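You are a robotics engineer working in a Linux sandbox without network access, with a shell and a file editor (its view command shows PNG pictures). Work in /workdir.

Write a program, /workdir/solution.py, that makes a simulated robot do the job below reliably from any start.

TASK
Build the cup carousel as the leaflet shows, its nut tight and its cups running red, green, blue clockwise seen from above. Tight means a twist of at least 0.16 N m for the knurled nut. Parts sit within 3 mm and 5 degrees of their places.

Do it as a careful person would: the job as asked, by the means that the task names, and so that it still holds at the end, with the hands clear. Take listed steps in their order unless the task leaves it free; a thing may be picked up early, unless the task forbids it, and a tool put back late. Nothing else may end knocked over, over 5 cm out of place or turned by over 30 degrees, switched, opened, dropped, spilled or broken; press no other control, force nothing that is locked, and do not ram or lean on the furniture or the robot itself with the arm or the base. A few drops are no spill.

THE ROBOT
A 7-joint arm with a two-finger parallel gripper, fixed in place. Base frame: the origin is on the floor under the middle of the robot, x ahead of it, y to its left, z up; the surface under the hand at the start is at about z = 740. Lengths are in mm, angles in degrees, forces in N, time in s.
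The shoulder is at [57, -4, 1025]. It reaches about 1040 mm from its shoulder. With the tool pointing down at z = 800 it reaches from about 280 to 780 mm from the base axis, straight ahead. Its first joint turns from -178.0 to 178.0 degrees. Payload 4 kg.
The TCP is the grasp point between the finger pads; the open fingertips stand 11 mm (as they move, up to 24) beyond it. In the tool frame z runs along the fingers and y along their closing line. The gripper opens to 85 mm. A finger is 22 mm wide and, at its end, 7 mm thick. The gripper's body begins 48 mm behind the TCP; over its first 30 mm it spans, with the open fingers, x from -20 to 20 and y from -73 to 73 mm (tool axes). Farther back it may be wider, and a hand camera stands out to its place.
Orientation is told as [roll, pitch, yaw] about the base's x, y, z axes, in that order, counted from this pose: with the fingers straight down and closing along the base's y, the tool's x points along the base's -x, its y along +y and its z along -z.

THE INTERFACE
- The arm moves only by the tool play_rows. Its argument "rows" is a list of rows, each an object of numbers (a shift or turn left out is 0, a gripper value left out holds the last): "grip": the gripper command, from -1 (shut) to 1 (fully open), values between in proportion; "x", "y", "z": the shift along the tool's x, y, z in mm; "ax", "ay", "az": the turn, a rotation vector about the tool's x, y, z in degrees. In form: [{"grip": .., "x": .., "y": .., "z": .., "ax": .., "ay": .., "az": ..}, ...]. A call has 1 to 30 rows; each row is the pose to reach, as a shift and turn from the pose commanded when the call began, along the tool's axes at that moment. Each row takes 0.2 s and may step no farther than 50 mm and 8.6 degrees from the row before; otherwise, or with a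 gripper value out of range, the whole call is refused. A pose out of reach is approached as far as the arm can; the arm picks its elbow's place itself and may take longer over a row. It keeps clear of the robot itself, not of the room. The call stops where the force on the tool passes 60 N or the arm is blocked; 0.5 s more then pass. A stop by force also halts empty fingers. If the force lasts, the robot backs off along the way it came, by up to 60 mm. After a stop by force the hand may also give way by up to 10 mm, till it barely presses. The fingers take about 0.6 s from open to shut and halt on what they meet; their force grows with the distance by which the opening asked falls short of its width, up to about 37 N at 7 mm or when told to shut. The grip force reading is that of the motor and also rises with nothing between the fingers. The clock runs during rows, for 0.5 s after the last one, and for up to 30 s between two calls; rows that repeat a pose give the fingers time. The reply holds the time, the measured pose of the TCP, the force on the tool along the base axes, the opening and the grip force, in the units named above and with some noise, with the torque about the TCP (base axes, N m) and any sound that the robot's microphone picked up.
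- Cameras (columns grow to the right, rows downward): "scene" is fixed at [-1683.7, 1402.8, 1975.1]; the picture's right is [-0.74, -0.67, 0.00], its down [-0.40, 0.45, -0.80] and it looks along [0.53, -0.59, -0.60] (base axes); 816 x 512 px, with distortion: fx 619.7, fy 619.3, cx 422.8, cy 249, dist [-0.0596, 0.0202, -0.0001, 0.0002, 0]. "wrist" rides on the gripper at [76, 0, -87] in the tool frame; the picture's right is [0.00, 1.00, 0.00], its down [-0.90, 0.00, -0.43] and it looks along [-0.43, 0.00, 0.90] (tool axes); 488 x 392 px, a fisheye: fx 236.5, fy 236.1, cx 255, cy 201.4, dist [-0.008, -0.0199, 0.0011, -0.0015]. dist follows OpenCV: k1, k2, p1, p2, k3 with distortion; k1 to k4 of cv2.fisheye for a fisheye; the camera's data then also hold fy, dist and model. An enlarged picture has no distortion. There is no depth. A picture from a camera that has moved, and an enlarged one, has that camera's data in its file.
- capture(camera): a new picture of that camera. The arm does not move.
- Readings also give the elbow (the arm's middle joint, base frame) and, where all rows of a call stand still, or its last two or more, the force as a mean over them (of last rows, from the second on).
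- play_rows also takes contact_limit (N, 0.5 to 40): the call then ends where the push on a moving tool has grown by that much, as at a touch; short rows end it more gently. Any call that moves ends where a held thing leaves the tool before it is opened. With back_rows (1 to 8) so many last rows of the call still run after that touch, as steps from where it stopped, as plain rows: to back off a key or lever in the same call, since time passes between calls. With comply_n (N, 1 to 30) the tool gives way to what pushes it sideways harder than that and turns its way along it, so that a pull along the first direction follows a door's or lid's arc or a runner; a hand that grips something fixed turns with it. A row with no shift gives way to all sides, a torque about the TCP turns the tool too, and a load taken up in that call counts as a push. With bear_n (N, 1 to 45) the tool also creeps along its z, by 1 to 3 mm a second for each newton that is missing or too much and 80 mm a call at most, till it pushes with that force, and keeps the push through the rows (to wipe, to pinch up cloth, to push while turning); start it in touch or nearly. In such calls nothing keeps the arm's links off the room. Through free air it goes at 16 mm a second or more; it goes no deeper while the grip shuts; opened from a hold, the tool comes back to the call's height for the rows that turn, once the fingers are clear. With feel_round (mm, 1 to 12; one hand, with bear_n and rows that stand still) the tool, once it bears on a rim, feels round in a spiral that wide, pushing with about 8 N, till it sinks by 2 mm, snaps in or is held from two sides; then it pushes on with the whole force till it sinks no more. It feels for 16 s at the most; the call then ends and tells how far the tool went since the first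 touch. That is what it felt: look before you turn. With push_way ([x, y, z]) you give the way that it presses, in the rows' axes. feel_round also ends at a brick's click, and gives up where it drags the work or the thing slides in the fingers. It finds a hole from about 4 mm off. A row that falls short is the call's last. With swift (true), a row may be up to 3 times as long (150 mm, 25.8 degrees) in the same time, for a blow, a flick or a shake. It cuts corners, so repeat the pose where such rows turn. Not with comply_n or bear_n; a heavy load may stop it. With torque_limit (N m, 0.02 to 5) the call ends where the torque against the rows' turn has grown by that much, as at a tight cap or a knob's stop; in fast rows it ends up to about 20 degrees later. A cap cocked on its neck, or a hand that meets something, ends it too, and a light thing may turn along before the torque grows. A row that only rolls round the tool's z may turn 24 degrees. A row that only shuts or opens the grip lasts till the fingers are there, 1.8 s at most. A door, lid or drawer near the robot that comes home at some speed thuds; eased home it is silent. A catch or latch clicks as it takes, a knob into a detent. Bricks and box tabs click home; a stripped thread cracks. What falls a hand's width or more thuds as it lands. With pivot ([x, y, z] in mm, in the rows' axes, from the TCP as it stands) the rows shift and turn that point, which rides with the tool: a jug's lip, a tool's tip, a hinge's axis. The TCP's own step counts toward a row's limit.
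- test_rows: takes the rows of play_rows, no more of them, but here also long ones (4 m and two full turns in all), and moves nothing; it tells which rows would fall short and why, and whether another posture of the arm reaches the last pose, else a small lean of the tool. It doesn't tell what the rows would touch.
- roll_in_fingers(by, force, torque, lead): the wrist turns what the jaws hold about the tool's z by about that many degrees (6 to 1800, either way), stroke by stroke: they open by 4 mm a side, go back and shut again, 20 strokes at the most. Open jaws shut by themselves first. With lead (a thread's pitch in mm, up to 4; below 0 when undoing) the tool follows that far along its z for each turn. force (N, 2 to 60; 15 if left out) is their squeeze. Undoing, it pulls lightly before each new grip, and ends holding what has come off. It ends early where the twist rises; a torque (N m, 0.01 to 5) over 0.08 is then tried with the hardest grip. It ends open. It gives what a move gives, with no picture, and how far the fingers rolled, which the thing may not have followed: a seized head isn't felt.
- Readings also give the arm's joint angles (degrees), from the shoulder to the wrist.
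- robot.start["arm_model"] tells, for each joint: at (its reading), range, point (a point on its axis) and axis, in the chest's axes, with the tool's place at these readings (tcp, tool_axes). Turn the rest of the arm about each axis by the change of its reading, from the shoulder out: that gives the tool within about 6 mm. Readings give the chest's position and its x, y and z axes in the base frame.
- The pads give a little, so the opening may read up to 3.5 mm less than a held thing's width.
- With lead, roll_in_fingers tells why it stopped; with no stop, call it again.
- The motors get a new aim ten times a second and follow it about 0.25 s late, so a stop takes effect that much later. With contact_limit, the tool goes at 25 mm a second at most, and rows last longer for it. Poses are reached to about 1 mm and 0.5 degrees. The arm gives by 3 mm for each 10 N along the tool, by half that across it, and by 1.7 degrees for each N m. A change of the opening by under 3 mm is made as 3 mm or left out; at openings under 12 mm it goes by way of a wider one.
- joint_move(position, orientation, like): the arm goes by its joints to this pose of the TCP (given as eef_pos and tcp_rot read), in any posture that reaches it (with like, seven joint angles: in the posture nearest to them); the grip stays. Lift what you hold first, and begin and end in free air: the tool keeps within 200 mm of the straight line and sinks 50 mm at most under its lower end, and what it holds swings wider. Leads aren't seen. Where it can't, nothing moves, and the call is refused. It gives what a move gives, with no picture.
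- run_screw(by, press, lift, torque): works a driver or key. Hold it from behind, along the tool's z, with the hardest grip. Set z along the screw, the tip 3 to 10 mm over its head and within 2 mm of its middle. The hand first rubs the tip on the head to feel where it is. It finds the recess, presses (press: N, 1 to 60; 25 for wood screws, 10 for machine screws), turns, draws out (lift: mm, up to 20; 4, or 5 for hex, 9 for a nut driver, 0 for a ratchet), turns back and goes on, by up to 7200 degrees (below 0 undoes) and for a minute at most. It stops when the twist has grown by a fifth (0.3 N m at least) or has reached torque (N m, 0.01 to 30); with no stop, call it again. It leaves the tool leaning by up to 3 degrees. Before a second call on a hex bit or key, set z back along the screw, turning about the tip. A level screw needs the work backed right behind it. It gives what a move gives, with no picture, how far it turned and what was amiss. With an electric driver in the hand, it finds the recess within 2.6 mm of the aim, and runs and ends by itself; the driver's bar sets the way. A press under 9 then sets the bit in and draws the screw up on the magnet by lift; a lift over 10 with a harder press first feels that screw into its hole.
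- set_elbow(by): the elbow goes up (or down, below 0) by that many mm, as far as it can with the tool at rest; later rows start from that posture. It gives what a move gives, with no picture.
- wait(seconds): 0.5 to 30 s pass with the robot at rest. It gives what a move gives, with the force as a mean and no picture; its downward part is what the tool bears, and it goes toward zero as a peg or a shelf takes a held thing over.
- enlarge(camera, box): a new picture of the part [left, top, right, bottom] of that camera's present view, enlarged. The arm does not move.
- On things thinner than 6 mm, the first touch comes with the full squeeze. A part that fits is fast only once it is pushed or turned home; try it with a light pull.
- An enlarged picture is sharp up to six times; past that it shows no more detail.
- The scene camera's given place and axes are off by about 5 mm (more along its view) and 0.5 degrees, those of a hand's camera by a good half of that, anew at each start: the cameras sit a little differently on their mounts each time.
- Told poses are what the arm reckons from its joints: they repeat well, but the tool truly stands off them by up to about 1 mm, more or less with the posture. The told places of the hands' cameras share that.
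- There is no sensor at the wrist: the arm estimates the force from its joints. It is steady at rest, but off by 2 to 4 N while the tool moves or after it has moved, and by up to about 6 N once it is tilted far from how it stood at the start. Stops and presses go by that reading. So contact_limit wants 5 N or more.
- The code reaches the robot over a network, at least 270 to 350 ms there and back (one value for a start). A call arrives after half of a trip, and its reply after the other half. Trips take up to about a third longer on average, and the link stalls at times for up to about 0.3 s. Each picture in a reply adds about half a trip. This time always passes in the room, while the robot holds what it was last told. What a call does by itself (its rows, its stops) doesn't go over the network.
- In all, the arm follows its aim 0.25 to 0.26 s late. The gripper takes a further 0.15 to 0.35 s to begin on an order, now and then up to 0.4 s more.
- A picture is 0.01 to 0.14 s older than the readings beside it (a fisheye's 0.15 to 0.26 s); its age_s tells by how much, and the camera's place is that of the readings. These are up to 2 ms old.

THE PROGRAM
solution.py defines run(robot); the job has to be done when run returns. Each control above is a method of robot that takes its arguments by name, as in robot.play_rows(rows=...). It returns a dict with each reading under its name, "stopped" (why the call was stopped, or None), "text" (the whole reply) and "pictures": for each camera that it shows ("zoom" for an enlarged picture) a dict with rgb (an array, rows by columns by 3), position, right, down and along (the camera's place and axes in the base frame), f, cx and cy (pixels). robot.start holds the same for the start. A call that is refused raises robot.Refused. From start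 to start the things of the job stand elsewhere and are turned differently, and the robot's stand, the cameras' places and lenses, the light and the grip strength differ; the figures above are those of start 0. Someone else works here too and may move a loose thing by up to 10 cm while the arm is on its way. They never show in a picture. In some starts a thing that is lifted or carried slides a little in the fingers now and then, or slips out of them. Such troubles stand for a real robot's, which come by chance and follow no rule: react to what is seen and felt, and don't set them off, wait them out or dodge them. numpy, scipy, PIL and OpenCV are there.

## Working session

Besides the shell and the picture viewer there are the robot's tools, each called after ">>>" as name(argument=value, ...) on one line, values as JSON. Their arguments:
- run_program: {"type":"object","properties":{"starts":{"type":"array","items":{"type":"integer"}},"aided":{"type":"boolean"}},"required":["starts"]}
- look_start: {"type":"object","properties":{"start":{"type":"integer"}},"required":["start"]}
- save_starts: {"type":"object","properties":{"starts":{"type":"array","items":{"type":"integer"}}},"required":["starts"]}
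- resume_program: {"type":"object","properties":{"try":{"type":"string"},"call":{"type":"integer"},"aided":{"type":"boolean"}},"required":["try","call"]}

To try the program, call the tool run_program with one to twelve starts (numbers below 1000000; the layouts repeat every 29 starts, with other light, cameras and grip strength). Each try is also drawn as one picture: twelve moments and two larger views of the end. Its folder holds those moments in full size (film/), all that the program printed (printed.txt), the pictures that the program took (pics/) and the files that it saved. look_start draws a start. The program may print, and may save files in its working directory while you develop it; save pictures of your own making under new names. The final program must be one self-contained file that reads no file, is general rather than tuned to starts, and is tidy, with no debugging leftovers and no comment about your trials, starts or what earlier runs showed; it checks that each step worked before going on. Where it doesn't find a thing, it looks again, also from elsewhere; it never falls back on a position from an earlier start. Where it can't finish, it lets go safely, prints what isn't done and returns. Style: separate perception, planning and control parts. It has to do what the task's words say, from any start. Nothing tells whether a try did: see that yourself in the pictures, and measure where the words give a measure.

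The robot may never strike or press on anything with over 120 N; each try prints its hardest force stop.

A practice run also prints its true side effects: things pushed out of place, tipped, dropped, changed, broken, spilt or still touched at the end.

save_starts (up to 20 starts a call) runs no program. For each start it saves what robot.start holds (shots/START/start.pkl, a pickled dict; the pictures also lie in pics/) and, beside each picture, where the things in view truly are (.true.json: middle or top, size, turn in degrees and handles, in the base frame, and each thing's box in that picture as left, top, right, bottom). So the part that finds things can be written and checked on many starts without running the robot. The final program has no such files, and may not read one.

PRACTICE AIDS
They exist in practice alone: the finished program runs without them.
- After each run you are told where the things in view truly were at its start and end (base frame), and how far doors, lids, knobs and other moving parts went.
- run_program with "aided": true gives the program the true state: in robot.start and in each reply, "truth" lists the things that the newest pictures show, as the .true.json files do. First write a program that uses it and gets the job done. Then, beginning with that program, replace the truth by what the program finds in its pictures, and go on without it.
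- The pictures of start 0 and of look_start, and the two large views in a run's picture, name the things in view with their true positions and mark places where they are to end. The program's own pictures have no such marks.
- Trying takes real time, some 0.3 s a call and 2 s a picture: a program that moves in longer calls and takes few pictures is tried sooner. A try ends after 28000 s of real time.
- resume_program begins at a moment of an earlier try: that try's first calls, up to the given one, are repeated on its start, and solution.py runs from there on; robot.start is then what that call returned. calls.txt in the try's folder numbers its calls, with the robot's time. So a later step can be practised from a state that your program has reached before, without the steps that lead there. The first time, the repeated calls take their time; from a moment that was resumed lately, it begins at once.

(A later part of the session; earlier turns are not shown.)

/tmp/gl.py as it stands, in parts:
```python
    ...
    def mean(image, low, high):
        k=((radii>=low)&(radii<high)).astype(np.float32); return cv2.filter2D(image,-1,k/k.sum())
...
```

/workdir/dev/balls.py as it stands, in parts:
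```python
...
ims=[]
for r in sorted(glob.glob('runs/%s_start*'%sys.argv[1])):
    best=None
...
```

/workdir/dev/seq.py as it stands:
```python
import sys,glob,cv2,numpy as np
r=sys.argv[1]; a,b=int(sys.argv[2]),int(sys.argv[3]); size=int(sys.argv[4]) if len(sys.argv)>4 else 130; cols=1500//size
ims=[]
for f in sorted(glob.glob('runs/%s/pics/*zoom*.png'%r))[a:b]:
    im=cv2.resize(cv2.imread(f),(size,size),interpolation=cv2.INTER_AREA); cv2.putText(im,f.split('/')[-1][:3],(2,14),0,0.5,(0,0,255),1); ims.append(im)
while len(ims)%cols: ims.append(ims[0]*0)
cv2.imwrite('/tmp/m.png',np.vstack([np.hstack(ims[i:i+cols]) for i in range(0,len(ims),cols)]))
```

```bash
cd /workdir; cat > dev/ends.py <<'EOF'
"""for each try: the cage before the turntable goes on, and the last picture"""
import sys,glob,cv2,numpy as np
ims=[]
for r in sorted(x for b in sys.argv[1:] for x in glob.glob('runs/%s_start*'%b)):
    best=None
    for f in sorted(glob.glob(r+'/pics/*zoom*.png')):
        im=cv2.imread(f); h,w=im.shape[:2]
        if not 0.9<h/w<1.1: continue
        s=cv2.resize(im,(100,100)).astype(float); b,g,rr=np.moveaxis(s,-1,0)
        y=((np.minimum(rr,g)-b)/(s.sum(-1)+30)>0.13)
        if y[30:70,30:70].mean()>0.45 and y.mean()<0.25: best=im
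    h,w=best.shape[:2]
    a=cv2.resize(best[h//5:-h//5,w//5:-w//5],(190,190),interpolation=cv2.INTER_AREA); cv2.putText(a,r[-4:],(3,15),0,0.55,(0,0,255),2)
    h,w=im.shape[:2]
    ims.append(np.hstack([a,cv2.resize(im[h//9:-h//20,w//12:-w//12],(190,190),interpolation=cv2.INTER_AREA)]))
while len(ims)%4: ims.append(ims[0]*0)
cv2.imwrite('/tmp/m.png',np.vstack([np.hstack(ims[i:i+4]) for i in range(0,len(ims),4)]))
EOF
python3 dev/ends.py 035 036
```

```text
(no output)
```

View /tmp/m.png

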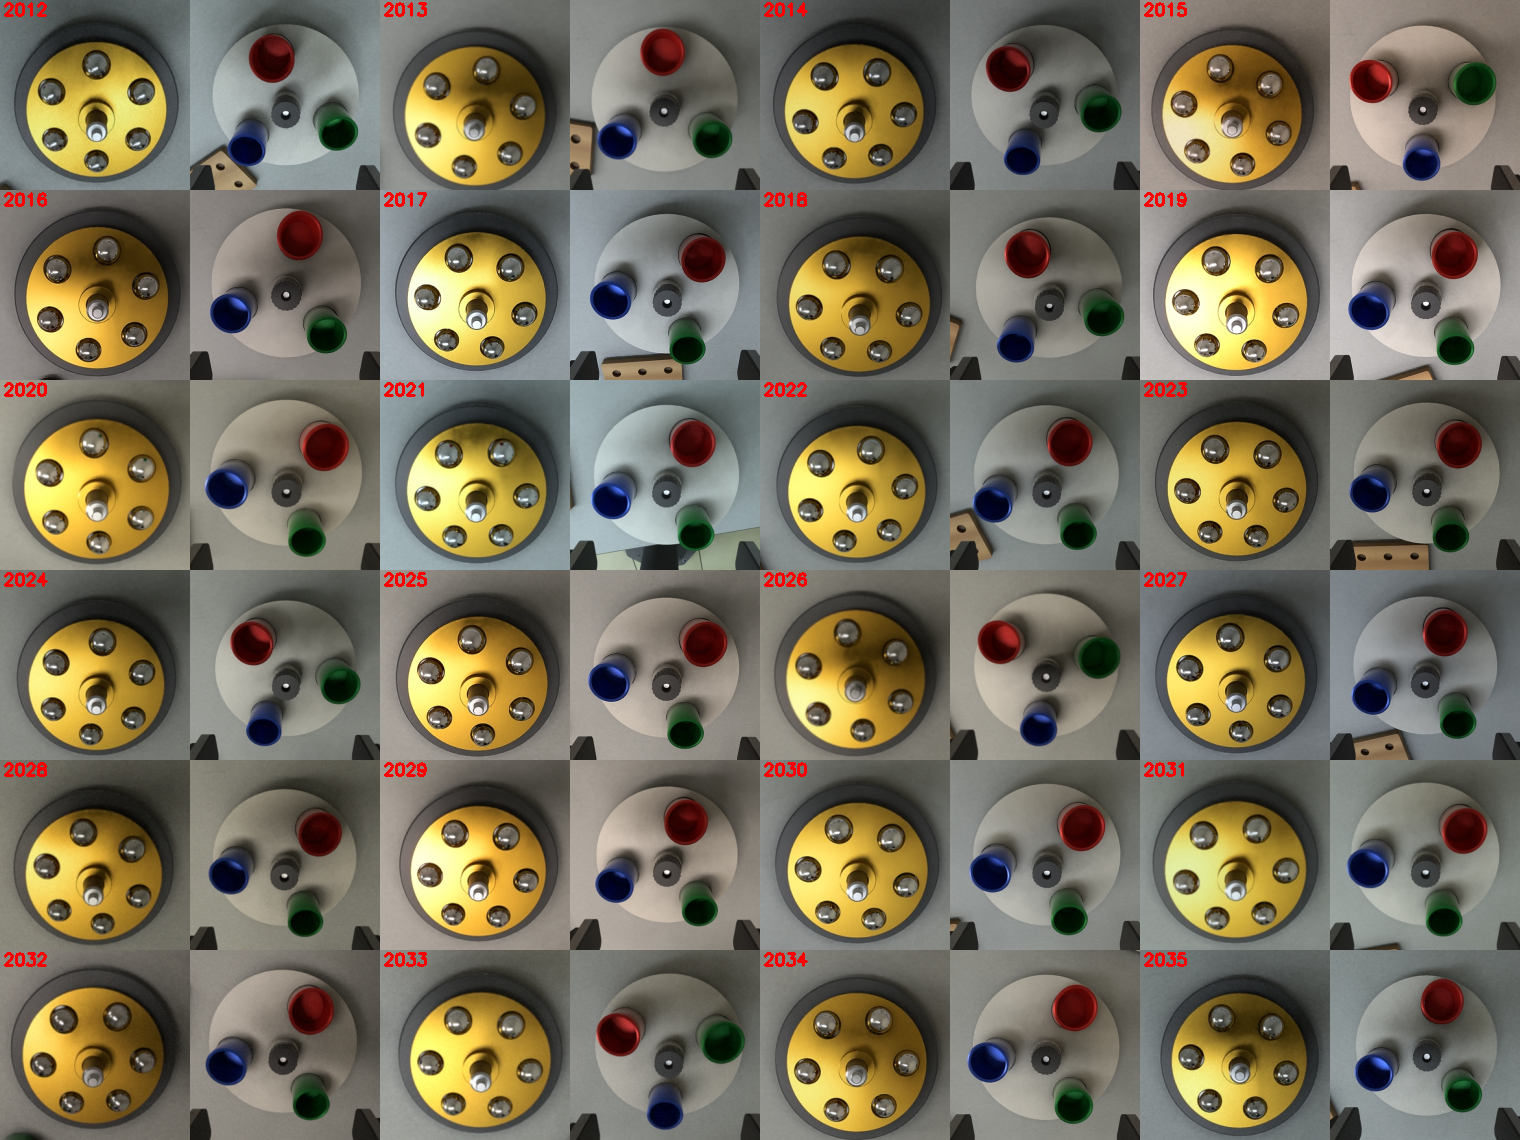

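```bash
cd /workdir; for r in runs/03[456]_start*; do cmp -s solution.py $r/solution.py || echo "differs $r"; done; grep -nE "open\(|pickle|truth|imwrite|imread|sleep|start [0-9]|trial|debug" solution.py; grep -c "Trying again" runs/03[456]_start*/printed.txt | grep -v ":0"; python3 - <<'EOF'
import glob,cv2,numpy as np
rows=[]
for r in ['035_start2014','035_start2017','035_start2023','036_start2028','036_start2030','036_start2032']:
    fs=sorted(glob.glob('runs/%s/pics/*zoom*.png'%r))[-34:]
    ims=[cv2.resize(cv2.imread(f),(88,88),interpolation=cv2.INTER_AREA) for f in fs]
    cv2.putText(ims[0],r[-4:],(2,16),0,0.6,(0,255,255),2)
    rows+= [np.hstack(ims[:17]),np.hstack(ims[17:]),np.zeros((6,88*17,3),np.uint8)]
cv2.imwrite('/tmp/m.png',np.vstack(rows))
EOF
```

```text
runs/034_start2004/printed.txt:1
runs/035_start2014/printed.txt:1
runs/035_start2017/printed.txt:1
runs/035_start2023/printed.txt:1
runs/036_start2027/printed.txt:1
runs/036_start2028/printed.txt:2
runs/036_start2030/printed.txt:2
runs/036_start2032/printed.txt:1
```

View /tmp/m.png

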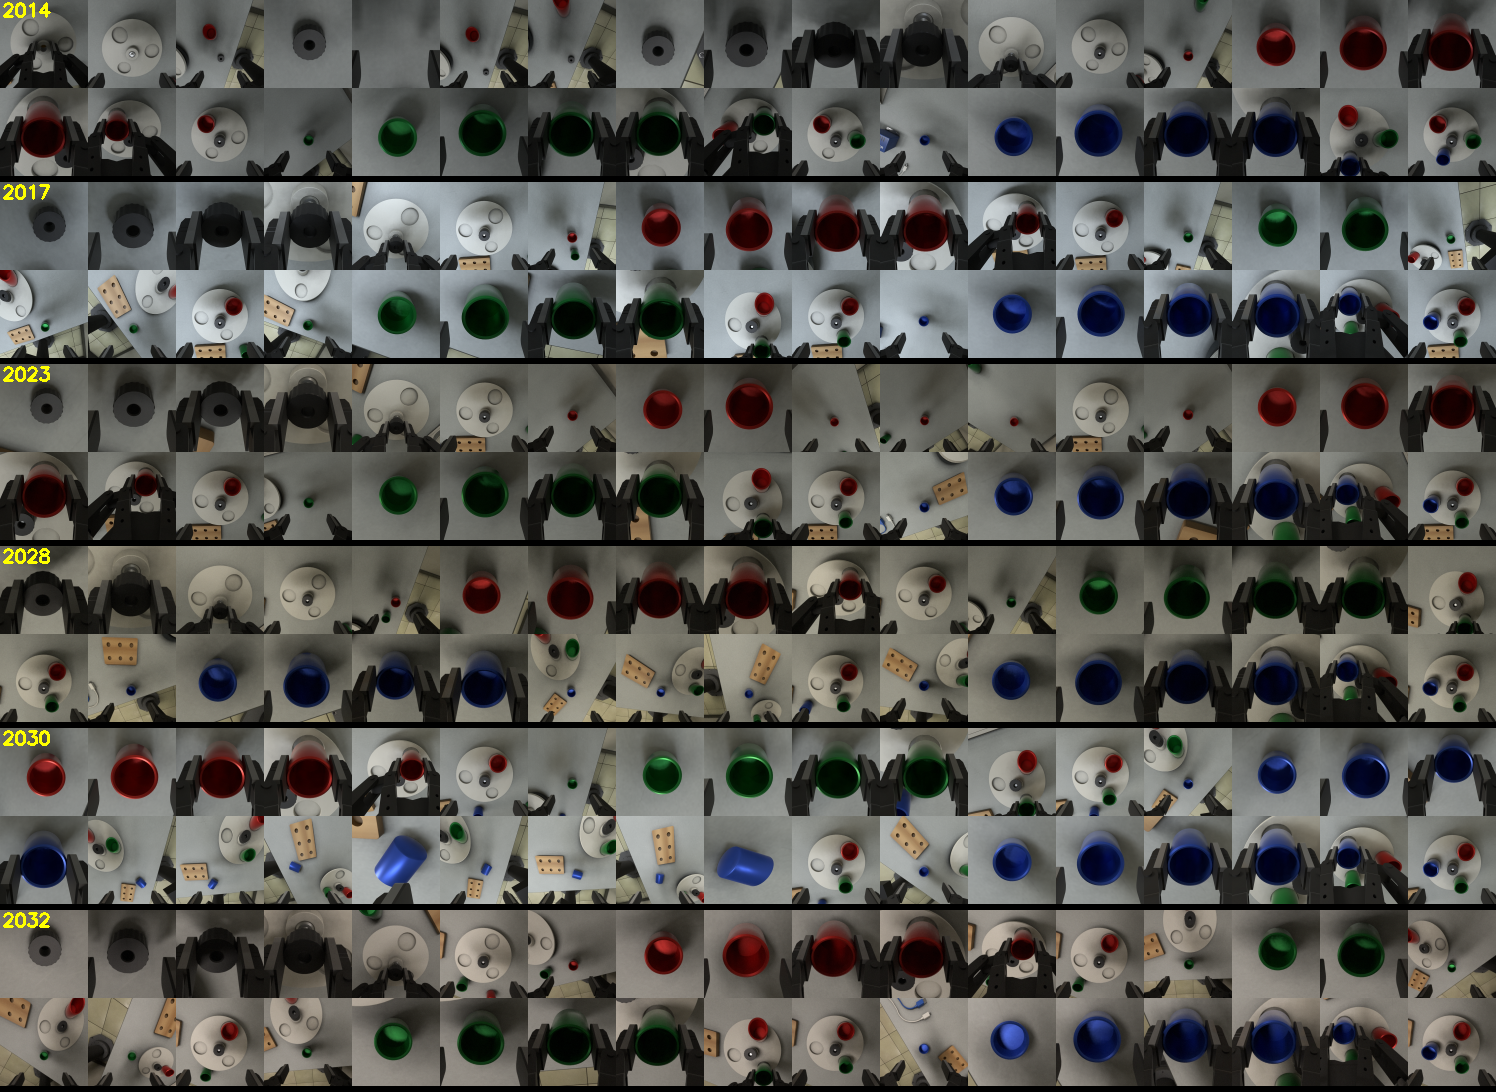

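```bash
cd /workdir; python3 dev/seq.py 035_start2014 12 66 83
```

```text
(no output)
```

View /tmp/m.png

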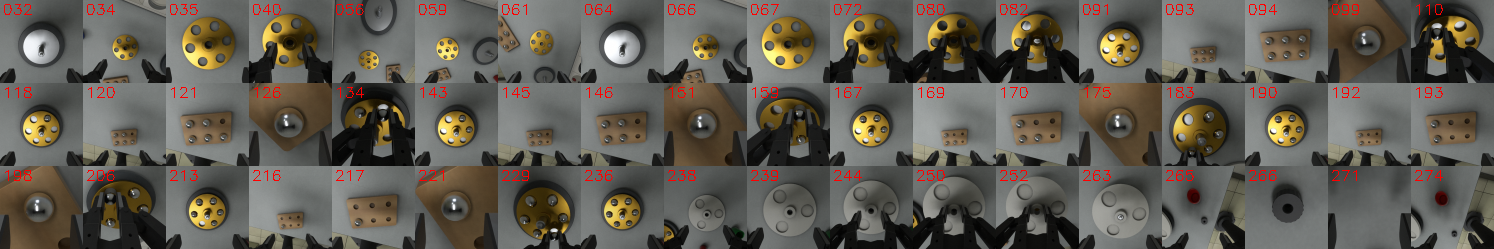

